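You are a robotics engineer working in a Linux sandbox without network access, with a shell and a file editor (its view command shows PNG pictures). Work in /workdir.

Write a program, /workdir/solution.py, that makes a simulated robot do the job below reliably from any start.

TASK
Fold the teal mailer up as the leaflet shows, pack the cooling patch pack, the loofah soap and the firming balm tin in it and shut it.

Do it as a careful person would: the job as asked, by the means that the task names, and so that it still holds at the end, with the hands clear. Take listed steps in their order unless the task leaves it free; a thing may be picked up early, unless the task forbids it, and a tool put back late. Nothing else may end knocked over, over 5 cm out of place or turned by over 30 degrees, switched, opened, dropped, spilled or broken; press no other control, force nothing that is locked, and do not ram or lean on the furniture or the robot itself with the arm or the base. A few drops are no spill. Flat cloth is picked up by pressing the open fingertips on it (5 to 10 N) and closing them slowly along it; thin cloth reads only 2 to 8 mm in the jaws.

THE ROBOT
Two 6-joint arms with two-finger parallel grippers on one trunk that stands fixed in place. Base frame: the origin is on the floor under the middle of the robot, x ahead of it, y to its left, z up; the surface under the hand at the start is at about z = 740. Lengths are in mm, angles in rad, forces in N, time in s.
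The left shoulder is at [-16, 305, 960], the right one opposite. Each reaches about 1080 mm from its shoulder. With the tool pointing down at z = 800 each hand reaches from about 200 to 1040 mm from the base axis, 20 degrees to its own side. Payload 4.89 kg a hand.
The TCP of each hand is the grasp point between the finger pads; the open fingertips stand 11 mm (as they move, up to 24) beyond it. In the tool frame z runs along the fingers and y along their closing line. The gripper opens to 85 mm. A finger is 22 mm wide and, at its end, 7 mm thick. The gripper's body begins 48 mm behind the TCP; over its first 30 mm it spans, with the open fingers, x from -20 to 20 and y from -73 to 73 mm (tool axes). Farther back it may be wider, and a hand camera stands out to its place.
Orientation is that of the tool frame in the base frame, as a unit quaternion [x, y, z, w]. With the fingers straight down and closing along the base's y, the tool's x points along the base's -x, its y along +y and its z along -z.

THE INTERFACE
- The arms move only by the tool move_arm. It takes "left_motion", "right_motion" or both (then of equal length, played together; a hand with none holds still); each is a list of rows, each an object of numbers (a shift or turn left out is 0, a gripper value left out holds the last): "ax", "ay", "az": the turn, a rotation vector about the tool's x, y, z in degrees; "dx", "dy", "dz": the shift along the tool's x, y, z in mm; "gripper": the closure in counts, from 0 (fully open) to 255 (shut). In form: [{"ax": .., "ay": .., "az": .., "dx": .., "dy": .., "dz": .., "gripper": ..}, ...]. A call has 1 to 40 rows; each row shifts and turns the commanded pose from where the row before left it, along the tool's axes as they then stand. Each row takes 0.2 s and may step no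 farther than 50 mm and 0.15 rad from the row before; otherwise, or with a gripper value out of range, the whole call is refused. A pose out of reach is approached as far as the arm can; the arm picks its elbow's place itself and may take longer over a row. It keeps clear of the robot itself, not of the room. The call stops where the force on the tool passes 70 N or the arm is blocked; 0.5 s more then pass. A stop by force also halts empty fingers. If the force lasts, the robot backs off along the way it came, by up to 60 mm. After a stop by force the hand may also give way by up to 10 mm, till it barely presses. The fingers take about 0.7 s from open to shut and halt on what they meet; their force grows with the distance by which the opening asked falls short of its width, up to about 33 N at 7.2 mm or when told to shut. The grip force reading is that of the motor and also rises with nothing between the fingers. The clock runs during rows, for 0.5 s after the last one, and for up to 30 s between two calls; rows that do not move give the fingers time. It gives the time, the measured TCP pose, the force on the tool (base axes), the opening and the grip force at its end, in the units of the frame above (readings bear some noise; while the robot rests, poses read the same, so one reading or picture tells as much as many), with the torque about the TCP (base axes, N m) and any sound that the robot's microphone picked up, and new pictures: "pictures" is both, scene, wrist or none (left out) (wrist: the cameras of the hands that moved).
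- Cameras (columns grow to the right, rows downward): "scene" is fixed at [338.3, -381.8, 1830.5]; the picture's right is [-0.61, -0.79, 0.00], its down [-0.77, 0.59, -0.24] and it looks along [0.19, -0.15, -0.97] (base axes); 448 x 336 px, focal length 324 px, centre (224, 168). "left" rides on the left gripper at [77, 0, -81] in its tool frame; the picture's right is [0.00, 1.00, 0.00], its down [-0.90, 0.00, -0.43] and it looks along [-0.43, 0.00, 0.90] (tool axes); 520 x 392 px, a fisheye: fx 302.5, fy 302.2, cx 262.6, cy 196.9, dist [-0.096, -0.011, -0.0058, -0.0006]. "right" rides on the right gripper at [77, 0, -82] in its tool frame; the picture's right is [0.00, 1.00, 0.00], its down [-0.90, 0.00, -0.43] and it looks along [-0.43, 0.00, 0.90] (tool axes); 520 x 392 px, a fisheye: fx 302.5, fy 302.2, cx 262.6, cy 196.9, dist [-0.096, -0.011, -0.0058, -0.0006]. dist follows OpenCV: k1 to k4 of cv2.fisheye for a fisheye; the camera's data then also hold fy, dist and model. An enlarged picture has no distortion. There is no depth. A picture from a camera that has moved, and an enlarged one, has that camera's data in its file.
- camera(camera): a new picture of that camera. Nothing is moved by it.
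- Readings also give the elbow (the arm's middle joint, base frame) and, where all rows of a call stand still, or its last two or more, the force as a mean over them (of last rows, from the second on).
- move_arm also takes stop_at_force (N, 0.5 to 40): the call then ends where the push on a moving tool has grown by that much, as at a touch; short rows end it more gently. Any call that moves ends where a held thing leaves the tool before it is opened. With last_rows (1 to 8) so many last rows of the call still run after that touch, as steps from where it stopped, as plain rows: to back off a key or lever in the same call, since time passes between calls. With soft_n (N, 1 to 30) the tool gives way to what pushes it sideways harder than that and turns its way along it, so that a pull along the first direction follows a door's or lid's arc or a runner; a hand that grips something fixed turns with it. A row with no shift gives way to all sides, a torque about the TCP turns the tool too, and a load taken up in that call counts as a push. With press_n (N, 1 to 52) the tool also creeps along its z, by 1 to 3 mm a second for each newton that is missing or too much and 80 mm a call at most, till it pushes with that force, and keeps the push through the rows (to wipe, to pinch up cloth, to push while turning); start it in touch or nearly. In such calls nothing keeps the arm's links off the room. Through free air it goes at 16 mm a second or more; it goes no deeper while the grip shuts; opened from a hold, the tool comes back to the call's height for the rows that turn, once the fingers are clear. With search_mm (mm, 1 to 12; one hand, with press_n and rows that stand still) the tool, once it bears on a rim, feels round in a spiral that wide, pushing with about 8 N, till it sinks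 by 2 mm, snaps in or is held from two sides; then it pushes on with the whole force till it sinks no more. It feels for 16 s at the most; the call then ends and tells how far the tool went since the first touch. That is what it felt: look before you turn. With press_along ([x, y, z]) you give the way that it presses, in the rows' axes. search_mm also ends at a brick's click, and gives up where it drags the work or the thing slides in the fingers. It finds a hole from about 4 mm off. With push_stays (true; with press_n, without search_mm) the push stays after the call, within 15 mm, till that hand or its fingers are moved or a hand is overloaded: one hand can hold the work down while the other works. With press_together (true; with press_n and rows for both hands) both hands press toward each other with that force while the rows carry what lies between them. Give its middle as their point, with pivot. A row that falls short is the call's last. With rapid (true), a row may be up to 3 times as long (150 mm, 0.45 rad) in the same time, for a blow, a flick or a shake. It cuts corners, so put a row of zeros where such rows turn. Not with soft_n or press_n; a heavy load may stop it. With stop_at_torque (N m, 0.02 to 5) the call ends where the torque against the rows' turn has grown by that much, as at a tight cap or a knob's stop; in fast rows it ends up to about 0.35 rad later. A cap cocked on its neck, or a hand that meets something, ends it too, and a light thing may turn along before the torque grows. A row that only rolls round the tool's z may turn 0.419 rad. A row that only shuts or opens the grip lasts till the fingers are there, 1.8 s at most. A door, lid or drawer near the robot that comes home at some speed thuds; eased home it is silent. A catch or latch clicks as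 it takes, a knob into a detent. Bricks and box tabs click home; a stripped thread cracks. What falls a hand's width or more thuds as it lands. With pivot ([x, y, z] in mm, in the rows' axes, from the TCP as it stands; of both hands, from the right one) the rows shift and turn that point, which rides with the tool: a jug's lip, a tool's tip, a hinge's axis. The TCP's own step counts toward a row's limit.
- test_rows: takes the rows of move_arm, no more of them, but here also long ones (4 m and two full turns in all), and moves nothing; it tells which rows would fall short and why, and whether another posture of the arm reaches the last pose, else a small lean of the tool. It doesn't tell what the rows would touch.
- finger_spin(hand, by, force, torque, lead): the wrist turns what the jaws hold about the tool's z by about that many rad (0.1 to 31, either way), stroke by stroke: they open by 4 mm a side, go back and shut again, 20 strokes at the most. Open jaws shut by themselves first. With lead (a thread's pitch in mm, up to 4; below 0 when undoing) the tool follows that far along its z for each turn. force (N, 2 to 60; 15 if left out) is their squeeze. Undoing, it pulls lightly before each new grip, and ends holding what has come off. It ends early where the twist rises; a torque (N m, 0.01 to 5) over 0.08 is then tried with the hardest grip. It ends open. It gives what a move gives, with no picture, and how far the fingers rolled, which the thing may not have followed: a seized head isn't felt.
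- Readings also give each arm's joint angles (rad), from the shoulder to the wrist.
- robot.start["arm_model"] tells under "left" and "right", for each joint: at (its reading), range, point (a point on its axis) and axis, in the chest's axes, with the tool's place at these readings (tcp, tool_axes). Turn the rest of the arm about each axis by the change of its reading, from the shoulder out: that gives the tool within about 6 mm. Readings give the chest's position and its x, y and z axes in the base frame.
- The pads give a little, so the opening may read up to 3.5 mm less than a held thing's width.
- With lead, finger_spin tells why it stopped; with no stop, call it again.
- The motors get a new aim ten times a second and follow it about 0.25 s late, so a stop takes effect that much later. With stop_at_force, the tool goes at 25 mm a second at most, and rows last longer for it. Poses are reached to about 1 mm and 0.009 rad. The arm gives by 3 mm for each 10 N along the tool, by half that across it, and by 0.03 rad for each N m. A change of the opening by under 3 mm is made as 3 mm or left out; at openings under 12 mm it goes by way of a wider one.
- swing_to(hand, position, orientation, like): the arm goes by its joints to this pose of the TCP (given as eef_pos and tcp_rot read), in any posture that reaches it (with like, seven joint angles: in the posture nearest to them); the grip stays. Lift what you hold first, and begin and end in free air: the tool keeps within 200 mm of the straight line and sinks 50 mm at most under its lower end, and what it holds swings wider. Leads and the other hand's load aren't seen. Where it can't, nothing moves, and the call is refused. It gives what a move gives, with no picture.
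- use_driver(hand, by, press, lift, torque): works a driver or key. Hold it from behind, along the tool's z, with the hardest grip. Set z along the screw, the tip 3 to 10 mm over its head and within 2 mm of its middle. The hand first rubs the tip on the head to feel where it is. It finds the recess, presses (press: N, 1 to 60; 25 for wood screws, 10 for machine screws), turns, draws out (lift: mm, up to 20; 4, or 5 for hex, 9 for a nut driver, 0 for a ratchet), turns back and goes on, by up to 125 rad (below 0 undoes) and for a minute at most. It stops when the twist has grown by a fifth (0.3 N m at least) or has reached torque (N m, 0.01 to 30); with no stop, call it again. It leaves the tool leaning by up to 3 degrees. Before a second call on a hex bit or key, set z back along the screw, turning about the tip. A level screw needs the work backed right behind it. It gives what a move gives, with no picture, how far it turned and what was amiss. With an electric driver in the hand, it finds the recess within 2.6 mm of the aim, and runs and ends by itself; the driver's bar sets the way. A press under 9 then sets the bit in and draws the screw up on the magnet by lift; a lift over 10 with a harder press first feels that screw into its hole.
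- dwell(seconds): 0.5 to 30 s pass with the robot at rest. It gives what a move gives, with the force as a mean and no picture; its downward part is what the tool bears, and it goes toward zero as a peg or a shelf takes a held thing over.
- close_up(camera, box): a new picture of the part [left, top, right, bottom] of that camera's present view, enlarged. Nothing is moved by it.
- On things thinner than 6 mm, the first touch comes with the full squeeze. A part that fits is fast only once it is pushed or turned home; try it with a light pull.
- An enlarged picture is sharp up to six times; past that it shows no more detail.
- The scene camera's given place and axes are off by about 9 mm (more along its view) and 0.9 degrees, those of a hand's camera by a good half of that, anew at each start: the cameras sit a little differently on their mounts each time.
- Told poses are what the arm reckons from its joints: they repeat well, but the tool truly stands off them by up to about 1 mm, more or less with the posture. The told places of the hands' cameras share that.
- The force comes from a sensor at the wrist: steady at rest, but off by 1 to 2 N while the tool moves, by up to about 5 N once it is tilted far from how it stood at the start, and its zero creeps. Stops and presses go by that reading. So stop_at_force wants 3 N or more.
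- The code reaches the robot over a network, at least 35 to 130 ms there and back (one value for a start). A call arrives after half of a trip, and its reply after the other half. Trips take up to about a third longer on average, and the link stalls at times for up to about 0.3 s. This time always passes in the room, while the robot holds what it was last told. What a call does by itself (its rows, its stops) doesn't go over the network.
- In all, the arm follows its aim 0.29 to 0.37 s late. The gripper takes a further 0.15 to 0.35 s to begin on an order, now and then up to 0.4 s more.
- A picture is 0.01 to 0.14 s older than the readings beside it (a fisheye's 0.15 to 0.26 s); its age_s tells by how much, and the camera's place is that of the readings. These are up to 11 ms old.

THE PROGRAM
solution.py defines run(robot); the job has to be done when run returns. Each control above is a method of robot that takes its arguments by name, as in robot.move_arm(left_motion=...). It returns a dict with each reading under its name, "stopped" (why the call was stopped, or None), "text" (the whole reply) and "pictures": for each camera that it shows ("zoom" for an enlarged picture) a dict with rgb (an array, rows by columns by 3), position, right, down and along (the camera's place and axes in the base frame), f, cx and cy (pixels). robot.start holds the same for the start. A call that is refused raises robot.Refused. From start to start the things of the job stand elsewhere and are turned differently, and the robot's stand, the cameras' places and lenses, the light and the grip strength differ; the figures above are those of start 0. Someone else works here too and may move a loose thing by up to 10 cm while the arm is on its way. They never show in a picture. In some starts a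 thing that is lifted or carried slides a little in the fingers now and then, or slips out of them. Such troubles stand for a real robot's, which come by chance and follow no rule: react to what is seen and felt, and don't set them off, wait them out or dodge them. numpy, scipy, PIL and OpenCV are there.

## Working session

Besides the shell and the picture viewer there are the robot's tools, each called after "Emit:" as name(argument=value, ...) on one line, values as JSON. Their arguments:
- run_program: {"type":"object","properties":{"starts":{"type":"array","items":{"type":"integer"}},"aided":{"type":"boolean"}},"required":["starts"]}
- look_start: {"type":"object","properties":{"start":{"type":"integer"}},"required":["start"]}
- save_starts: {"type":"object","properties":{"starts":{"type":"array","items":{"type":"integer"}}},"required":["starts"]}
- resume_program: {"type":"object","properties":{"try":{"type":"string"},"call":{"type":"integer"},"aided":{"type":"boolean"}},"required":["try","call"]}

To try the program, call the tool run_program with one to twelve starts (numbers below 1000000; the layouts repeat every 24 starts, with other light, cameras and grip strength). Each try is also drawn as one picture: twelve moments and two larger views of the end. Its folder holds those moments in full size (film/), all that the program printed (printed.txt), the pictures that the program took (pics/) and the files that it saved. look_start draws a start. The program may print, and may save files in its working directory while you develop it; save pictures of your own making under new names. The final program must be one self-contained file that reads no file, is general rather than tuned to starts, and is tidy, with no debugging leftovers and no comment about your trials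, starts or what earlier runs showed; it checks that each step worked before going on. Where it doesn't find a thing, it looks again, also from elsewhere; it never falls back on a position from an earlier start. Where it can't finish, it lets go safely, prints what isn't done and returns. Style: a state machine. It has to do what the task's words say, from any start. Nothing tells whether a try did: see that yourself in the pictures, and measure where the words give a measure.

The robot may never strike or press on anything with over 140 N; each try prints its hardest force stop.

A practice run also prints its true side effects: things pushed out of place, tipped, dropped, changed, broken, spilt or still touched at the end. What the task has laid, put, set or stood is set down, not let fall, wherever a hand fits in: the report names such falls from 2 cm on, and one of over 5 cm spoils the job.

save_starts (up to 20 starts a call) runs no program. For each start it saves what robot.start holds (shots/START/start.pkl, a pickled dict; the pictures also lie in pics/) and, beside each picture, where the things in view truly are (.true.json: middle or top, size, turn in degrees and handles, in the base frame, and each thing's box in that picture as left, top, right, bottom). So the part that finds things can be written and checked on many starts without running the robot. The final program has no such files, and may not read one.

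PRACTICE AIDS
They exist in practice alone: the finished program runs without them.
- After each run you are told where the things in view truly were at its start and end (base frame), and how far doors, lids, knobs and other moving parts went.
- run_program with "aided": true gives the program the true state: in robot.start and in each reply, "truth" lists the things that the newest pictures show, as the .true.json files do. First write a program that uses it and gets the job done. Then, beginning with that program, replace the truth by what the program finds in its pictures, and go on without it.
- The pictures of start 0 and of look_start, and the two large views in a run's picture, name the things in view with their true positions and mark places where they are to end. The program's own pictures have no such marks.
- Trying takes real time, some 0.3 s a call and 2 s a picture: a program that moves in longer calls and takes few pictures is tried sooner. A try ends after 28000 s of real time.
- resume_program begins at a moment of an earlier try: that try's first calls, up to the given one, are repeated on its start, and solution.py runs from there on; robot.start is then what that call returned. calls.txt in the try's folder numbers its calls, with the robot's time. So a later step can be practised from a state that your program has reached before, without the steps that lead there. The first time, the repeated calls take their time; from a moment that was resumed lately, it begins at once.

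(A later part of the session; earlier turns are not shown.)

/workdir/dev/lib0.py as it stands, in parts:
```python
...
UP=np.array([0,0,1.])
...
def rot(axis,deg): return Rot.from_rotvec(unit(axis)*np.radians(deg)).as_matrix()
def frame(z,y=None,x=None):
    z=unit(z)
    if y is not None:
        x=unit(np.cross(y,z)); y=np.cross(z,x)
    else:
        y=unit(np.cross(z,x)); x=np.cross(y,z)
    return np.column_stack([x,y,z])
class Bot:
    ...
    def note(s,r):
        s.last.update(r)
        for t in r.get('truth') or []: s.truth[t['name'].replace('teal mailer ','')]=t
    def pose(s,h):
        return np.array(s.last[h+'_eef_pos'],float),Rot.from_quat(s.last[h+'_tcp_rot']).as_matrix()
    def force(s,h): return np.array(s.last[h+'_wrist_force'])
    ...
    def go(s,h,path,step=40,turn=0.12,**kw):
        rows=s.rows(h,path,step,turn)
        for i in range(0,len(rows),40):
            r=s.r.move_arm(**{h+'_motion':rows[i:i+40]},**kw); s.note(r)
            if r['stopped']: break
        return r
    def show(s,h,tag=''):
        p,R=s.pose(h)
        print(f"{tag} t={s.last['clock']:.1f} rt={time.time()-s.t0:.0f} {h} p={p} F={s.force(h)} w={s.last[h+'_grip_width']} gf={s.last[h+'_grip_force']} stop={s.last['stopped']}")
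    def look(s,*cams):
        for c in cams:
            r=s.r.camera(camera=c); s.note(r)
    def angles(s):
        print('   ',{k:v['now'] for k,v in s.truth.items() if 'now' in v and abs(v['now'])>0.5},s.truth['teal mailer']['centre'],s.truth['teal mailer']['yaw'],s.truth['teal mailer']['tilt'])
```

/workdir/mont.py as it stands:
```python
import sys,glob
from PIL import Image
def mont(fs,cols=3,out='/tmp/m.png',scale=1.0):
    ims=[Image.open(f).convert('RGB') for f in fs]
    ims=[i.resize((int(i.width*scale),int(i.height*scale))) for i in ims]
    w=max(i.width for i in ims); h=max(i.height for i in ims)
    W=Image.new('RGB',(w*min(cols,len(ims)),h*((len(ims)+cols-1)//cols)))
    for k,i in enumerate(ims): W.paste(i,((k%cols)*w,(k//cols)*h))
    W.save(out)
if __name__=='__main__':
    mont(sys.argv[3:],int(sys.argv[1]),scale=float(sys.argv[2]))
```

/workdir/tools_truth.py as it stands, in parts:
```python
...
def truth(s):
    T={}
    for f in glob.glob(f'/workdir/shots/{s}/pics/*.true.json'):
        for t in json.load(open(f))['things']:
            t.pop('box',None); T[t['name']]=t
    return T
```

Emit:
resume_program(try="runs/011_start8", call=19, aided=true)

```text
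start 8: the program ran to its end; ended at 56 s after 14 calls; force stops 0; side effects: kit box is still touched; picture: runs/012_start8/film.png
truly, at the start (base frame, mm): teal mailer middle [699.0, -79.0, 741.0], turned -70.0 degrees; cooling patch pack middle [443.0, 31.0, 749.0], turned 168.0 degrees; teal mailer inside top [702.0, -78.0, 743.0], turned -70.0 degrees; loofah soap middle [526.0, 103.0, 750.0], turned -8.0 degrees; firming balm tin middle [1029.0, -105.0, 749.0], turned 91.0 degrees; teal mailer right front ear middle [656.0, -216.0, 741.0], turned to -0.0 degrees (shut 90.0, open 0.0); wiring chart middle [768.0, 386.0, 873.0], turned 135.0 degrees; teal mailer left inner wall middle [635.0, 101.0, 741.0], turned to 0.0 degrees (shut 90.0, open 0.0); teal mailer right wall top middle [751.0, -228.0, 741.0], turned to 0.0 degrees (shut 90.0, open 0.0); teal mailer right inner wall middle [763.0, -259.0, 741.0], turned to 0.0 degrees (shut 90.0, open 0.0); teal mailer right outer wall middle [740.0, -196.0, 741.0], turned to -0.0 degrees (shut 90.0, open 0.0); teal mailer left wall top middle [646.0, 70.0, 741.0], turned to 0.0 degrees (shut 90.0, open 0.0); teal mailer front wall middle [617.0, -108.0, 741.0], turned to 0.0 degrees (shut 90.0, open 0.0); teal mailer left outer wall middle [657.0, 38.0, 741.0], turned to -0.0 degrees (shut 90.0, open 0.0); teal mailer left back ear middle [741.0, 58.0, 741.0], turned to 0.0 degrees (shut 90.0, open 0.0); teal mailer right back ear middle [818.0, -159.0, 741.0], turned to 0.0 degrees (shut 90.0, open 0.0)
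truly, at the end (base frame, mm): teal mailer middle [703.0, -78.0, 741.0], turned -70.0 degrees; cooling patch pack middle [443.0, 31.0, 749.0], turned 168.0 degrees; teal mailer inside top [707.0, -76.0, 743.0], turned -70.0 degrees; loofah soap middle [526.0, 103.0, 750.0], turned -8.0 degrees; firming balm tin middle [1029.0, -105.0, 749.0], turned 91.0 degrees; teal mailer front wall middle [637.0, -102.0, 768.0], turned to 61.4 degrees (shut 90.0, open 0.0); teal mailer back wall middle [785.0, -47.0, 742.0], turned to 0.0 degrees (shut 90.0, open 0.0); teal mailer right front ear middle [677.0, -210.0, 767.0], turned to 0.0 degrees (shut 90.0, open 0.0); teal mailer left outer wall middle [660.0, 39.0, 742.0], turned to 0.1 degrees (shut 90.0, open 0.0); teal mailer left front ear middle [597.0, 5.0, 767.0], turned to 0.0 degrees (shut 90.0, open 0.0); teal mailer left back ear middle [743.0, 60.0, 742.0], turned to 0.0 degrees (shut 90.0, open 0.0); teal mailer right outer wall middle [746.0, -194.0, 742.0], turned to 0.1 degrees (shut 90.0, open 0.0); teal mailer left wall top middle [648.0, 70.0, 742.0], turned to -0.0 degrees (shut 90.0, open 0.0); teal mailer right back ear middle [823.0, -155.0, 742.0], turned to 0.0 degrees (shut 90.0, open 0.0); teal mailer lid middle [865.0, -17.0, 742.0], turned to -0.0 degrees (shut 90.0, open 0.0); teal mailer right wall top middle [758.0, -226.0, 742.0], turned to -0.0 degrees (shut 90.0, open 0.0)
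truly, parts that move: teal mailer right front ear turns from 90 (shut) to 0 (open) degrees: -0 at the start, -0 to -0 on the way, 0 at the end; teal mailer left inner wall turns from 90 (shut) to 0 (open) degrees: 0 at the start, 0 to 0 on the way, 0 at the end; teal mailer right wall top turns from 90 (shut) to 0 (open) degrees: 0 at the start, 0 to 0 on the way, -0 at the end; teal mailer right inner wall turns from 90 (shut) to 0 (open) degrees: 0 at the start, 0 to 0 on the way, 0 at the end; teal mailer right outer wall turns from 90 (shut) to 0 (open) degrees: -0 at the start, -0 to 0.1 on the way, 0.1 at the end; teal mailer left wall top turns from 90 (shut) to 0 (open) degrees: 0 at the start, 0 to 0 on the way, -0 at the end; teal mailer front wall turns from 90 (shut) to 0 (open) degrees: 0 at the start, 0 to 123.3 on the way, 61.4 at the end; teal mailer left outer wall turns from 90 (shut) to 0 (open) degrees: -0 at the start, -0 to 0.1 on the way, 0.1 at the end
lifted 28.1 tip [-97.5  46.2] F [ 2.9 -9.1  3.6] Mom 0.260 None    {'front wall': 47.7} [703.0, -78.0, 741.0] -70.0 0
released 30.1 tip [-115.2   21.3] F [ 0.2 -0.2  0.3] Mom -0.014 None    {'front wall': 21.1} [703.0, -78.0, 741.0] -70.0 0
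down 31.0 tip [-118.3    8.2] F [-0.  -0.1  0.5] Mom -0.030 None    {'front wall': 21.1} [703.0, -78.0, 741.0] -70.0 0
45 32.3 tip [-103.2   31.5] F [-0.6 -8.3  2.6] Mom 0.128 None    {'front wall': 40.4} [703.0, -78.0, 741.0] -70.0 0
60 33.4 tip [-87.1  40.6] F [ 0.1 -6.4  3.4] Mom 0.147 None    {'front wall': 60.5} [703.0, -78.0, 741.0] -70.0 0
rel 34.9 tip [-114.5   24.8] F [-0.2 -0.  -0.2] Mom 0.012 None    {'front wall': 27.5} [703.0, -78.0, 741.0] -70.0 0
90 36.5 tip [-58.5  48.1] F [ 0.9 -3.5  0.5] Mom 0.162 None    {'front wall': 88.7} [703.0, -78.0, 741.0] -70.0 0
rel 38.2 tip [-99.4  35. ] F [ 0.2 -0.1 -0.3] Mom 0.015 None    {'front wall': 45.8} [703.0, -78.0, 741.0] -70.0 0
110 40.5 tip [-41.   48.5] F [ 0.3 -4.4 -0.4] Mom 0.199 None    {'front wall': 109.2} [703.0, -78.0, 741.0] -70.0 0
rel 42.6 tip [-99.3  35.1] F [0.  0.1 0.3] Mom -0.016 None    {'front wall': 53.7} [703.0, -78.0, 741.0] -70.0 0
125 45.3 tip [-29.9  43.5] F [ 0.9 -4.2  0.7] Mom 0.194 None    {'front wall': 123.3} [703.0, -78.0, 741.0] -70.0 0
rel 47.6 tip [-99.3  34.2] F [0.1 0.1 0.2] Mom -0.011 None    {'front wall': 61.4} [703.0, -78.0, 741.0] -70.0 0
    {'front wall': 61.4} [703.0, -78.0, 741.0] -70.0 0
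```

```bash
cd /workdir; tail -2 runs/012_start8/calls.txt; cat > dev/e10.py <<'E'
def run(robot):
    b=Bot(robot)
    C=np.array([703,-78.,740.]); M=rot(UP,-70)
    ex,ey=M[:,0],M[:,1]
    W=lambda x,y,z:C+M@np.array([x,y,z],float)
    tip=lambda R,P:P-R[:,2]*24
    RR=frame(-UP,x=-ey)
    P=lambda y,z:tip(RR,W(35,y-11,z))
    def st(tag):
        p=M.T@(b.pose('right')[0]-C); F=M.T@b.force('right'); y=p[1]+11;z=p[2]-24
        print(tag,round(b.last['clock'],1),'tip',np.array([y,z]),'F',F,'Mom %.3f'%((-F[2]*(-56.5-y)-F[1]*(z-1.5))/1000),b.last['stopped'],end=''); b.angles()
    RL=b.pose('left')[1]
    b.go('left',[(b.pose('left')[0]+UP*25,None),(tip(RL,W(-30,45,14)),RL)])
    b.go('left',[(None,None)]*6,press_n=20,push_stays=True,press_along=[float(v) for v in RL.T@-UP]); b.show('left')
    def arc(a0,a1,r=58,drop=6):
        out=[]
        for a in np.linspace(a0,a1,int(abs(a1-a0)/10)+2)[1:]:
            t=np.radians(a)
            if a<=90: out.append((P(-56.5-61*np.cos(t)-1.5,1.5+61*np.sin(t)-14),RR))
            else: out.append((P(-56.5-50*np.cos(t)-1.5*np.sin(t),1.5+50*np.sin(t)-1.5*np.cos(t)),RR))
        return out
    b.go('right',arc(60,150),pictures='wrist'); st('150')
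    b.go('right',arc(150,60),pictures='wrist'); st('rel')
    b.go('right',arc(60,170),pictures='wrist'); st('170')
    b.go('right',[(b.pose('right')[0]-UP*10,None)],step=2,stop_at_force=10,pictures='wrist'); st('flat')
    b.go('right',arc(170,60),pictures='wrist'); st('rel')
    b.go('right',arc(60,170)); st('170')
    b.go('right',[(None,None)]*8,press_n=30,pictures='wrist'); st('flat')
    robot.dwell(seconds=10)
    b.go('right',arc(170,60),pictures='both'); st('rel')
E
cat dev/lib0.py dev/e10.py > solution.py
```

```text
32 56.1 s dwell
33 56.2 s camera
```

Emit:
resume_program(try="runs/012_start8", call=31, aided=true)

```text
start 8: the program ran to its end; ended at 83 s after 11 calls; force stops 0; side effects: kit box is still touched; picture: runs/013_start8/film.png
truly, at the start (base frame, mm): teal mailer middle [699.0, -79.0, 741.0], turned -70.0 degrees; cooling patch pack middle [443.0, 31.0, 749.0], turned 168.0 degrees; teal mailer inside top [702.0, -78.0, 743.0], turned -70.0 degrees; loofah soap middle [526.0, 103.0, 750.0], turned -8.0 degrees; firming balm tin middle [1029.0, -105.0, 749.0], turned 91.0 degrees; teal mailer right front ear middle [656.0, -216.0, 741.0], turned to -0.0 degrees (shut 90.0, open 0.0); wiring chart middle [768.0, 386.0, 873.0], turned 135.0 degrees; teal mailer left inner wall middle [635.0, 101.0, 741.0], turned to 0.0 degrees (shut 90.0, open 0.0); teal mailer right wall top middle [751.0, -228.0, 741.0], turned to 0.0 degrees (shut 90.0, open 0.0); teal mailer right inner wall middle [763.0, -259.0, 741.0], turned to 0.0 degrees (shut 90.0, open 0.0); teal mailer right outer wall middle [740.0, -196.0, 741.0], turned to -0.0 degrees (shut 90.0, open 0.0); teal mailer left wall top middle [646.0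, 70.0, 741.0], turned to 0.0 degrees (shut 90.0, open 0.0); teal mailer front wall middle [617.0, -108.0, 741.0], turned to 0.0 degrees (shut 90.0, open 0.0); teal mailer left outer wall middle [657.0, 38.0, 741.0], turned to -0.0 degrees (shut 90.0, open 0.0); teal mailer left back ear middle [741.0, 58.0, 741.0], turned to 0.0 degrees (shut 90.0, open 0.0); teal mailer right back ear middle [818.0, -159.0, 741.0], turned to 0.0 degrees (shut 90.0, open 0.0)
truly, at the end (base frame, mm): teal mailer middle [733.0, -54.0, 741.0], turned -69.0 degrees; cooling patch pack middle [443.0, 31.0, 749.0], turned 168.0 degrees; teal mailer inside top [737.0, -53.0, 743.0], turned -69.0 degrees; loofah soap middle [526.0, 103.0, 750.0], turned -8.0 degrees; firming balm tin middle [1029.0, -105.0, 749.0], turned 91.0 degrees; teal mailer back wall middle [815.0, -23.0, 741.0], turned to 0.0 degrees (shut 90.0, open 0.0); teal mailer front wall middle [678.0, -74.0, 772.0], turned to 86.5 degrees (shut 90.0, open 0.0); teal mailer right front ear middle [714.0, -183.0, 770.0], turned to -10.8 degrees (shut 90.0, open 0.0); teal mailer left outer wall middle [689.0, 62.0, 742.0], turned to 0.0 degrees (shut 90.0, open 0.0); teal mailer left back ear middle [773.0, 84.0, 742.0], turned to 0.1 degrees (shut 90.0, open 0.0); teal mailer left front ear middle [634.0, 31.0, 770.0], turned to -10.8 degrees (shut 90.0, open 0.0); teal mailer left wall top middle [677.0, 94.0, 742.0], turned to 0.0 degrees (shut 90.0, open 0.0); teal mailer right outer wall middle [777.0, -170.0, 742.0], turned to 0.0 degrees (shut 90.0, open 0.0); teal mailer right back ear middle [854.0, -131.0, 742.0], turned to 0.1 degrees (shut 90.0, open 0.0); teal mailer lid middle [894.0, 7.0, 742.0], turned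 to 0.0 degrees (shut 90.0, open 0.0); teal mailer left inner wall middle [666.0, 125.0, 742.0], turned to -0.0 degrees (shut 90.0, open 0.0)
truly, parts that move: teal mailer right front ear turns from 90 (shut) to 0 (open) degrees: -0 at the start, -25.1 to -0 on the way, -10.8 at the end; teal mailer left inner wall turns from 90 (shut) to 0 (open) degrees: 0 at the start, 0 to 0 on the way, -0 at the end; teal mailer right wall top turns from 90 (shut) to 0 (open) degrees: 0 at the start, 0 to 0 on the way, -0 at the end; teal mailer right inner wall turns from 90 (shut) to 0 (open) degrees: 0 at the start, 0 to 0 on the way, -0 at the end; teal mailer right outer wall turns from 90 (shut) to 0 (open) degrees: -0 at the start, -0 to 0.1 on the way, 0 at the end; teal mailer left wall top turns from 90 (shut) to 0 (open) degrees: 0 at the start, 0 to 0 on the way, 0 at the end; teal mailer front wall turns from 90 (shut) to 0 (open) degrees: 0 at the start, 0 to 145.5 on the way, 86.5 at the end; teal mailer left outer wall turns from 90 (shut) to 0 (open) degrees: -0 at the start, -0 to 0.1 on the way, 0 at the end
 t=50.7 rt=6 left p=[740.2 -29.4 768. ] F=[-6.8 -7.4 20.5] w=0.0 gf=18.6 stop=None
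150 53.4 tip [-14.   27.8] F [ 0.7 -4.3  3.6] Mom 0.266 None    {'front wall': 106.8} [732.0, -54.0, 741.0] -70.0 0
rel 56.1 tip [-87.4  39.6] F [-0.1 -0.1  0. ] Mom 0.002 None    {'front wall': 61.4} [732.0, -54.0, 741.0] -70.0 0
170 59.2 tip [-7.7 16.3] F [-0.2 -3.5 11.1] Mom 0.594 None    {'front wall': 134.2} [732.0, -54.0, 741.0] -70.0 0
flat 60.7 tip [-8.  16.3] F [ 0.4 -4.5  4.3] Mom 0.275 stopped in row 5 (right hand): the force on the tool changed by as much as was asked; the commanded pose now lies on the row's line, as far along as the tool got    {'front wall': 133.9, 'right front ear': -1.0, 'left front ear': -1.0} [732.0, -54.0, 741.0] -70.0 0
rel 63.7 tip [-89.1  40. ] F [ 0.   0.1 -0.1] Mom -0.000 None    {'front wall': 72.0, 'right front ear': -1.0, 'left front ear': -1.0} [733.0, -54.0, 741.0] -69.0 0
170 66.9 tip [-6.4 16.2] F [ 0.3 -3.9 10.6] Mom 0.588 None    {'front wall': 135.1, 'right front ear': -1.3, 'left front ear': -1.3} [733.0, -54.0, 741.0] -69.0 0
flat 69.3 tip [-4.8 14.1] F [-1.  -5.9 28.2] Mom 1.532 None    {'front wall': 143.0, 'right front ear': -17.5, 'left front ear': -17.5} [733.0, -54.0, 741.0] -69.0 0
rel 82.9 tip [-90.5  27.7] F [0.2 0.  0.1] Mom -0.004 None    {'front wall': 86.5, 'right front ear': -10.8, 'left front ear': -10.8} [733.0, -54.0, 741.0] -69.0 0
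```

```bash
cd /workdir; python3 mont.py 3 1 $(ls runs/013_start8/pics/*.png | tail -3); cat > dev/e11.py <<'E'
def run(robot):
    b=Bot(robot)
    C=np.array([703,-78.,740.]); M=rot(UP,-70)
    ex,ey=M[:,0],M[:,1]
    W=lambda x,y,z:C+M@np.array([x,y,z],float)
    tip=lambda R,P:P-R[:,2]*24
    RR=frame(-UP,x=-ey)
    P=lambda y,z:tip(RR,W(35,y-11,z))
    def st(tag):
        p=M.T@(b.pose('right')[0]-C); F=M.T@b.force('right'); y=p[1]+11;z=p[2]-24
        print(tag,round(b.last['clock'],1),'tip',np.array([y,z]),'F',F,'Mom %.3f'%((-F[2]*(-56.5-y)-F[1]*(z-1.5))/1000),b.last['stopped'],end=''); b.angles()
    def arc(a0,a1,r=58,drop=6):
        out=[]
        for a in np.linspace(a0,a1,int(abs(a1-a0)/12)+2)[1:]:
            t=np.radians(a)
            if a<=90: out.append((P(-56.5-61*np.cos(t)-1.5,1.5+61*np.sin(t)-14),RR))
            else: out.append((P(-56.5-50*np.cos(t)-1.5*np.sin(t),1.5+50*np.sin(t)-1.5*np.cos(t)),RR))
        return out
    b.go('right',arc(60,120),pictures='wrist'); st('120')
    for i in range(3):
        r=robot.dwell(seconds=6); b.note(r); print(M.T@r['right_mean force'])
    b.go('right',arc(120,45),pictures='wrist'); st('rel')
    for i in range(3):
        b.go('right',arc(60,120)+arc(120,45),pictures='wrist'); st('rel')
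E
cat dev/lib0.py dev/e11.py > solution.py
```

```text
(no output)
```

View /tmp/m.png

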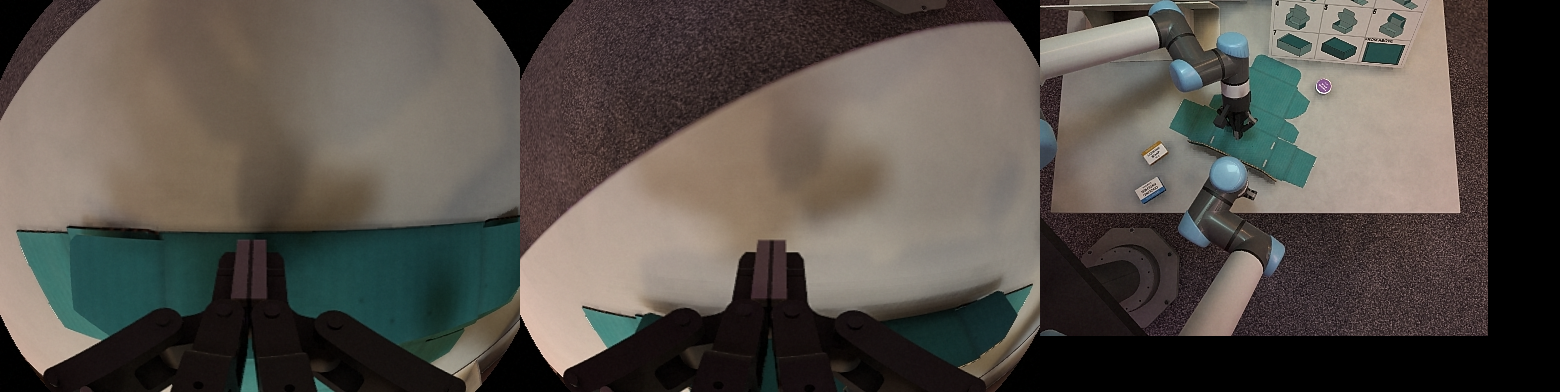

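Emit:
resume_program(try="runs/012_start8", call=31, aided=true)

```text
start 8: the program ran to its end; ended at 81 s after 8 calls; force stops 0; side effects: kit box is still touched; picture: runs/014_start8/film.png
truly, at the start (base frame, mm): teal mailer middle [699.0, -79.0, 741.0], turned -70.0 degrees; cooling patch pack middle [443.0, 31.0, 749.0], turned 168.0 degrees; teal mailer inside top [702.0, -78.0, 743.0], turned -70.0 degrees; loofah soap middle [526.0, 103.0, 750.0], turned -8.0 degrees; firming balm tin middle [1029.0, -105.0, 749.0], turned 91.0 degrees; teal mailer right front ear middle [656.0, -216.0, 741.0], turned to -0.0 degrees (shut 90.0, open 0.0); wiring chart middle [768.0, 386.0, 873.0], turned 135.0 degrees; teal mailer left inner wall middle [635.0, 101.0, 741.0], turned to 0.0 degrees (shut 90.0, open 0.0); teal mailer right wall top middle [751.0, -228.0, 741.0], turned to 0.0 degrees (shut 90.0, open 0.0); teal mailer right inner wall middle [763.0, -259.0, 741.0], turned to 0.0 degrees (shut 90.0, open 0.0); teal mailer right outer wall middle [740.0, -196.0, 741.0], turned to -0.0 degrees (shut 90.0, open 0.0); teal mailer left wall top middle [646.0, 70.0, 741.0], turned to 0.0 degrees (shut 90.0, open 0.0); teal mailer front wall middle [617.0, -108.0, 741.0], turned to 0.0 degrees (shut 90.0, open 0.0); teal mailer left outer wall middle [657.0, 38.0, 741.0], turned to -0.0 degrees (shut 90.0, open 0.0); teal mailer left back ear middle [741.0, 58.0, 741.0], turned to 0.0 degrees (shut 90.0, open 0.0); teal mailer right back ear middle [818.0, -159.0, 741.0], turned to 0.0 degrees (shut 90.0, open 0.0)
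truly, at the end (base frame, mm): teal mailer middle [703.0, -78.0, 741.0], turned -70.0 degrees; cooling patch pack middle [443.0, 31.0, 749.0], turned 168.0 degrees; teal mailer inside top [707.0, -76.0, 743.0], turned -70.0 degrees; loofah soap middle [526.0, 103.0, 750.0], turned -8.0 degrees; firming balm tin middle [1029.0, -105.0, 749.0], turned 91.0 degrees; teal mailer front wall middle [640.0, -102.0, 770.0], turned to 68.1 degrees (shut 90.0, open 0.0); teal mailer back wall middle [785.0, -47.0, 741.0], turned to 0.0 degrees (shut 90.0, open 0.0); teal mailer right front ear middle [680.0, -209.0, 769.0], turned to 0.0 degrees (shut 90.0, open 0.0); teal mailer left outer wall middle [660.0, 38.0, 742.0], turned to 0.1 degrees (shut 90.0, open 0.0); teal mailer left front ear middle [600.0, 6.0, 769.0], turned to 0.0 degrees (shut 90.0, open 0.0); teal mailer left back ear middle [743.0, 60.0, 742.0], turned to 0.0 degrees (shut 90.0, open 0.0); teal mailer right outer wall middle [747.0, -194.0, 742.0], turned to 0.1 degrees (shut 90.0, open 0.0); teal mailer left wall top middle [648.0, 70.0, 742.0], turned to -0.0 degrees (shut 90.0, open 0.0); teal mailer right back ear middle [824.0, -156.0, 742.0], turned to 0.0 degrees (shut 90.0, open 0.0); teal mailer lid middle [865.0, -18.0, 742.0], turned to -0.0 degrees (shut 90.0, open 0.0); teal mailer right wall top middle [758.0, -226.0, 742.0], turned to -0.0 degrees (shut 90.0, open 0.0)
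truly, parts that move: teal mailer right front ear turns from 90 (shut) to 0 (open) degrees: -0 at the start, -0 to -0 on the way, 0 at the end; teal mailer left inner wall turns from 90 (shut) to 0 (open) degrees: 0 at the start, 0 to 0 on the way, 0 at the end; teal mailer right wall top turns from 90 (shut) to 0 (open) degrees: 0 at the start, 0 to 0 on the way, -0 at the end; teal mailer right inner wall turns from 90 (shut) to 0 (open) degrees: 0 at the start, 0 to 0 on the way, 0 at the end; teal mailer right outer wall turns from 90 (shut) to 0 (open) degrees: -0 at the start, -0 to 0.1 on the way, 0.1 at the end; teal mailer left wall top turns from 90 (shut) to 0 (open) degrees: 0 at the start, 0 to 0 on the way, -0 at the end; teal mailer front wall turns from 90 (shut) to 0 (open) degrees: 0 at the start, 0 to 118.6 on the way, 68.1 at the end; teal mailer left outer wall turns from 90 (shut) to 0 (open) degrees: -0 at the start, -0 to 0.1 on the way, 0.1 at the end
120 49.5 tip [-33.5  45.9] F [-0.4 -3.9  0.3] Mom 0.181 None    {'front wall': 118.6} [703.0, -78.0, 741.0] -70.0 0
[-0.4 -3.4 -0.1]
[-0.1 -3.3 -0.2]
[ 0.  -3.2 -0.1]
rel 71.2 tip [-100.2   31.3] F [-0.1  0.4  0. ] Mom -0.013 None    {'front wall': 68.1} [703.0, -78.0, 741.0] -70.0 0
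rel 74.5 tip [-101.8   30.4] F [ 0.1  0.2 -0.2] Mom 0.004 None    {'front wall': 68.1} [703.0, -78.0, 741.0] -70.0 0
rel 77.8 tip [-100.8   30.6] F [0.1 0.4 0. ] Mom -0.011 None    {'front wall': 68.1} [703.0, -78.0, 741.0] -70.0 0
rel 81.1 tip [-100.7   30.3] F [-0.1 -0.1  0.1] Mom -0.003 None    {'front wall': 68.1} [703.0, -78.0, 741.0] -70.0 0
```

```bash
cd /workdir
cat > dev/e12.py <<'E'
def run(robot):
    b=Bot(robot)
    m=b.truth['teal mailer']; C=np.array(m['centre']); C[2]=740; M=rot(UP,m['yaw'])
    W=lambda x,y,z:C+M@np.array([x,y,z],float)
    ex,ey=M[:,0],M[:,1]
    cam=robot.start['pictures']['scene']
    def px(P):
        d=P-cam['position']; return np.array([d@cam['right'],d@cam['down']])/(d@cam['along'])*cam['f']+[cam['cx'],cam['cy']]
    for x,y in [(0,0),(-150,-40),(150,-40),(-100,130),(100,130),(0,220),(0,-90)]:
        c=px(W(x,y,3)); robot.close_up(camera='scene',box=[int(c[0]-38),int(c[1]-28),int(c[0]+38),int(c[1]+29)])
    # gripper shape: right camera looks at left gripper
    D=frame(-UP,y=[0,1,0])
    RL=frame(-UP,y=[1,0,0])
    b.go('left',[(np.array([560,130,900.]),RL,255)])
    RR=frame(rot([1,0,0],64.5)@-UP,x=[0,0,1])
    RR=frame(rot([1,0,0],-0)@np.array([0,np.cos(np.radians(-25.5)),-np.sin(np.radians(-25.5))]),x=[0,0,1])
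    RR=frame([0,1,0],x=[0,0,1])
    b.go('right',[(np.array([560,-150,960.]),RR)],pictures='both'); b.show('right'); b.show('left')
    robot.close_up(camera='right',box=[130,30,400,300])
    b.go('left',[(None,frame(-UP,y=[0,1,0]))]);  robot.close_up(camera='right',box=[130,30,400,300]); b.show('left')
    b.go('left',[(None,RL,0),(None,None),(None,None)]);  robot.close_up(camera='right',box=[130,30,400,300]); b.show('left')
    b.go('right',[(np.array([500,-350,1000.]),D)])
    R=frame(-UP,y=ex)
    if R[:,0]@RL[:,0]<0: R=frame(-UP,y=-ex)
    b.go('left',[(W(0,0,60),R),(W(0,0,18),R)])
    b.go('left',[(None,None)]*6,press_n=10); b.show('left')
    def st(tag):
        b.look('scene'); b.show('left',tag); print('   T',b.last['left_wrist_torque'],end=''); b.angles()
    p=b.pose('left')[0]
    b.go('left',[(p-ex*40,None)],step=10); st('drag')
    b.go('left',[(None,rot(UP,20)@R)]); st('turn')
    b.go('left',[(b.pose('left')[0]-ex*40,rot(UP,40)@R)]); st('both')
E
cat dev/lib0.py dev/e12.py > solution.py
```

```text
(no output)
```

Emit:
run_program(starts=[9], aided=true)

```text
start 9: the program ran to its end; ended at 30 s after 23 calls; force stops 0; side effects: kit box is still touched; picture: runs/015_start9/film.png
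truly, at the start (base frame, mm): teal mailer middle [734.0, 91.0, 741.0], turned -19.0 degrees; cooling patch pack middle [563.0, 356.0, 749.0], turned 53.0 degrees; teal mailer inside top [735.0, 94.0, 743.0], turned -19.0 degrees; loofah soap middle [419.0, 309.0, 750.0], turned -97.0 degrees; firming balm tin middle [1046.0, -174.0, 749.0], turned 58.0 degrees; wiring chart middle [768.0, 598.0, 873.0], turned 135.0 degrees; teal mailer front wall middle [705.0, 9.0, 741.0], turned to 0.0 degrees (shut 90.0, open 0.0); teal mailer left front ear middle [597.0, 48.0, 741.0], turned to -0.0 degrees (shut 90.0, open 0.0); teal mailer left lid wing middle [693.0, 289.0, 741.0], turned to 0.0 degrees (shut 90.0, open 0.0); teal mailer right front ear middle [814.0, -28.0, 741.0], turned to -0.0 degrees (shut 90.0, open 0.0); teal mailer tuck flap middle [818.0, 331.0, 741.0], turned to -0.0 degrees (shut 90.0, open 0.0); teal mailer left outer wall middle [617.0, 132.0, 741.0], turned to -0.0 degrees (shut 90.0, open 0.0); teal mailer left wall top middle [585.0, 143.0, 741.0], turned to 0.0 degrees (shut 90.0, open 0.0); teal mailer left back ear middle [654.0, 210.0, 741.0], turned to 0.0 degrees (shut 90.0, open 0.0); teal mailer lid middle [791.0, 253.0, 741.0], turned to -0.0 degrees (shut 90.0, open 0.0); teal mailer right outer wall middle [851.0, 50.0, 741.0], turned to -0.0 degrees (shut 90.0, open 0.0)
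truly, at the end (base frame, mm): teal mailer middle [688.0, 115.0, 741.0], turned -18.0 degrees; cooling patch pack middle [563.0, 356.0, 749.0], turned 53.0 degrees; teal mailer inside top [689.0, 119.0, 743.0], turned -18.0 degrees; loofah soap middle [419.0, 309.0, 750.0], turned -97.0 degrees; firming balm tin middle [1046.0, -174.0, 749.0], turned 58.0 degrees; teal mailer front wall middle [661.0, 33.0, 742.0], turned to 0.0 degrees (shut 90.0, open 0.0); teal mailer left outer wall middle [570.0, 154.0, 742.0], turned to 0.0 degrees (shut 90.0, open 0.0); teal mailer back wall middle [715.0, 198.0, 741.0], turned to 0.0 degrees (shut 90.0, open 0.0); teal mailer left front ear middle [552.0, 70.0, 742.0], turned to 0.0 degrees (shut 90.0, open 0.0); teal mailer left back ear middle [605.0, 232.0, 742.0], turned to 0.0 degrees (shut 90.0, open 0.0); teal mailer left wall top middle [538.0, 164.0, 742.0], turned to -0.0 degrees (shut 90.0, open 0.0); teal mailer right outer wall middle [806.0, 77.0, 742.0], turned to 0.0 degrees (shut 90.0, open 0.0); teal mailer right front ear middle [770.0, -2.0, 742.0], turned to 0.0 degrees (shut 90.0, open 0.0); teal mailer left inner wall middle [506.0, 175.0, 742.0], turned to -0.0 degrees (shut 90.0, open 0.0); teal mailer right back ear middle [824.0, 161.0, 742.0], turned to 0.0 degrees (shut 90.0, open 0.0); teal mailer lid middle [742.0, 279.0, 741.0], turned to -0.0 degrees (shut 90.0, open 0.0)
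truly, parts that move: teal mailer front wall turns from 90 (shut) to 0 (open) degrees: 0 at the start, 0 to 0 on the way, 0 at the end; teal mailer left front ear turns from 90 (shut) to 0 (open) degrees: -0 at the start, -0 to -0 on the way, 0 at the end; teal mailer left lid wing turns from 90 (shut) to 0 (open) degrees: 0 at the start, 0 to 0 on the way, 0 at the end; teal mailer right front ear turns from 90 (shut) to 0 (open) degrees: -0 at the start, -0 to -0 on the way, 0 at the end; teal mailer tuck flap turns from 90 (shut) to 0 (open) degrees: -0 at the start, -0 to -0 on the way, -0 at the end; teal mailer left outer wall turns from 90 (shut) to 0 (open) degrees: -0 at the start, -0 to -0 on the way, 0 at the end; teal mailer left wall top turns from 90 (shut) to 0 (open) degrees: 0 at the start, 0 to 0 on the way, -0 at the end; teal mailer left back ear turns from 90 (shut) to 0 (open) degrees: 0 at the start, 0 to 0 on the way, 0 at the end
 t=8.7 rt=8 right p=[ 560.4 -149.9  960.3] F=[-0.1  1.7  0. ] w=85.3 gf=0.0 stop=None
 t=8.7 rt=8 left p=[559.7 130.1 899.5] F=[ 0.  -0.1  0.5] w=0.0 gf=26.1 stop=None
 t=12.3 rt=12 left p=[559.8 129.9 899.8] F=[0.4 0.6 0. ] w=0.0 gf=25.8 stop=None
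 t=16.4 rt=14 left p=[559.6 129.8 899.8] F=[0.3 0.  0. ] w=85.3 gf=0.0 stop=None
 t=25.2 rt=20 left p=[734.2  89.4 753.7] F=[-2.5  1.4  9.4] w=85.5 gf=0.3 stop=None
drag t=26.9 rt=23 left p=[698.4 102.1 753.4] F=[ 2.6 -1.2  8. ] w=86.4 gf=2.5 stop=None
   T [0.01, 0.02, -0.02]    {} [706.0, 101.0, 741.0] -20.0 0
turn t=28.4 rt=26 left p=[697.2 102.1 753.7] F=[ 1.9 -1.1  7.9] w=85.5 gf=0.2 stop=None
   T [-0.09, -0.07, -0.21]    {} [706.0, 105.0, 741.0] -20.0 0
both t=29.8 rt=28 left p=[660.1 115.1 753.8] F=[ 2.5 -1.   8.8] w=86.1 gf=1.2 stop=None
   T [0.02, -0.05, -0.09]    {} [688.0, 115.0, 741.0] -18.0 0
```

```bash
cd /workdir && ls && cat dev/lib0.py && cat dev/e12.py && ls runs/015_start9/pics/
```

```text
dev
mont.py
ortho.py
pics
runs
shots
solution.py
start0
tools_truth.py
import numpy as np, json, time, cv2
from scipy.spatial.transform import Rotation as Rot
np.set_printoptions(precision=1,suppress=True,linewidth=200)
UP=np.array([0,0,1.])
def unit(v):
    v=np.asarray(v,float); return v/np.linalg.norm(v)
def rot(axis,deg): return Rot.from_rotvec(unit(axis)*np.radians(deg)).as_matrix()
def frame(z,y=None,x=None):
    z=unit(z)
    if y is not None:
        x=unit(np.cross(y,z)); y=np.cross(z,x)
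    else:
        y=unit(np.cross(z,x)); x=np.cross(y,z)
    return np.column_stack([x,y,z])
class Bot:
    def __init__(s,robot):
        s.r=robot; s.last=dict(robot.start); s.truth={}; s.note(robot.start); s.t0=time.time()
    def note(s,r):
        s.last.update(r)
        for t in r.get('truth') or []: s.truth[t['name'].replace('teal mailer ','')]=t
    def pose(s,h):
        return np.array(s.last[h+'_eef_pos'],float),Rot.from_quat(s.last[h+'_tcp_rot']).as_matrix()
    def force(s,h): return np.array(s.last[h+'_wrist_force'])
    def rows(s,h,path,step=40,turn=0.12):
        p,R=s.pose(h); out=[]
        for w in path:
            q,Q=w[0],w[1]; g=w[2] if len(w)>2 else None
            q=p if q is None else np.asarray(q,float); Q=R if Q is None else Q
            rv=Rot.from_matrix(R.T@Q).as_rotvec()
            n=max(1,int(np.ceil(max(np.linalg.norm(q-p)/step,np.linalg.norm(rv)/turn))))
            d=(q-p)/n
            for i in range(n):
                l=R.T@d; a=np.degrees(rv/n)
                row=dict(dx=l[0],dy=l[1],dz=l[2],ax=a[0],ay=a[1],az=a[2])
                row={k:float(v) for k,v in row.items()}
                if g is not None: row['gripper']=int(g)
                out.append(row); R=R@Rot.from_rotvec(rv/n).as_matrix()
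            p=q
        return out
    def go(s,h,path,step=40,turn=0.12,**kw):
        rows=s.rows(h,path,step,turn)
        for i in range(0,len(rows),40):
            r=s.r.move_arm(**{h+'_motion':rows[i:i+40]},**kw); s.note(r)
            if r['stopped']: break
        return r
    def show(s,h,tag=''):
        p,R=s.pose(h)
        print(f"{tag} t={s.last['clock']:.1f} rt={time.time()-s.t0:.0f} {h} p={p} F={s.force(h)} w={s.last[h+'_grip_width']} gf={s.last[h+'_grip_force']} stop={s.last['stopped']}")
    def look(s,*cams):
        for c in cams:
            r=s.r.camera(camera=c); s.note(r)
    def angles(s):
        print('   ',{k:v['now'] for k,v in s.truth.items() if 'now' in v and abs(v['now'])>0.5},s.truth['teal mailer']['centre'],s.truth['teal mailer']['yaw'],s.truth['teal mailer']['tilt'])
def run(robot):
    b=Bot(robot)
    m=b.truth['teal mailer']; C=np.array(m['centre']); C[2]=740; M=rot(UP,m['yaw'])
    W=lambda x,y,z:C+M@np.array([x,y,z],float)
    ex,ey=M[:,0],M[:,1]
    cam=robot.start['pictures']['scene']
    def px(P):
        d=P-cam['position']; return np.array([d@cam['right'],d@cam['down']])/(d@cam['along'])*cam['f']+[cam['cx'],cam['cy']]
    for x,y in [(0,0),(-150,-40),(150,-40),(-100,130),(100,130),(0,220),(0,-90)]:
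        c=px(W(x,y,3)); robot.close_up(camera='scene',box=[int(c[0]-38),int(c[1]-28),int(c[0]+38),int(c[1]+29)])
    # gripper shape: right camera looks at left gripper
    D=frame(-UP,y=[0,1,0])
    RL=frame(-UP,y=[1,0,0])
    b.go('left',[(np.array([560,130,900.]),RL,255)])
    RR=frame(rot([1,0,0],64.5)@-UP,x=[0,0,1])
    RR=frame(rot([1,0,0],-0)@np.array([0,np.cos(np.radians(-25.5)),-np.sin(np.radians(-25.5))]),x=[0,0,1])
    RR=frame([0,1,0],x=[0,0,1])
    b.go('right',[(np.array([560,-150,960.]),RR)],pictures='both'); b.show('right'); b.show('left')
    robot.close_up(camera='right',box=[130,30,400,300])
    b.go('left',[(None,frame(-UP,y=[0,1,0]))]);  robot.close_up(camera='right',box=[130,30,400,300]); b.show('left')
    b.go('left',[(None,RL,0),(None,None),(None,None)]);  robot.close_up(camera='right',box=[130,30,400,300]); b.show('left')
    b.go('right',[(np.array([500,-350,1000.]),D)])
    R=frame(-UP,y=ex)
    if R[:,0]@RL[:,0]<0: R=frame(-UP,y=-ex)
    b.go('left',[(W(0,0,60),R),(W(0,0,18),R)])
    b.go('left',[(None,None)]*6,press_n=10); b.show('left')
    def st(tag):
        b.look('scene'); b.show('left',tag); print('   T',b.last['left_wrist_torque'],end=''); b.angles()
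    p=b.pose('left')[0]
    b.go('left',[(p-ex*40,None)],step=10); st('drag')
    b.go('left',[(None,rot(UP,20)@R)]); st('turn')
    b.go('left',[(b.pose('left')[0]-ex*40,rot(UP,40)@R)]); st('both')
000_left.json
000_left.png
000_right.json
000_right.png
000_scene.json
000_scene.png
001_zoom.json
001_zoom.png
002_zoom.json
002_zoom.png
003_zoom.json
003_zoom.png
004_zoom.json
004_zoom.png
005_zoom.json
005_zoom.png
006_zoom.json
006_zoom.png
007_zoom.json
007_zoom.png
009_right.json
009_right.png
009_scene.json
009_scene.png
010_zoom.json
010_zoom.png
012_zoom.json
012_zoom.png
015_zoom.json
015_zoom.png
021_scene.json
021_scene.png
023_scene.json
023_scene.png
025_scene.json
025_scene.png
```

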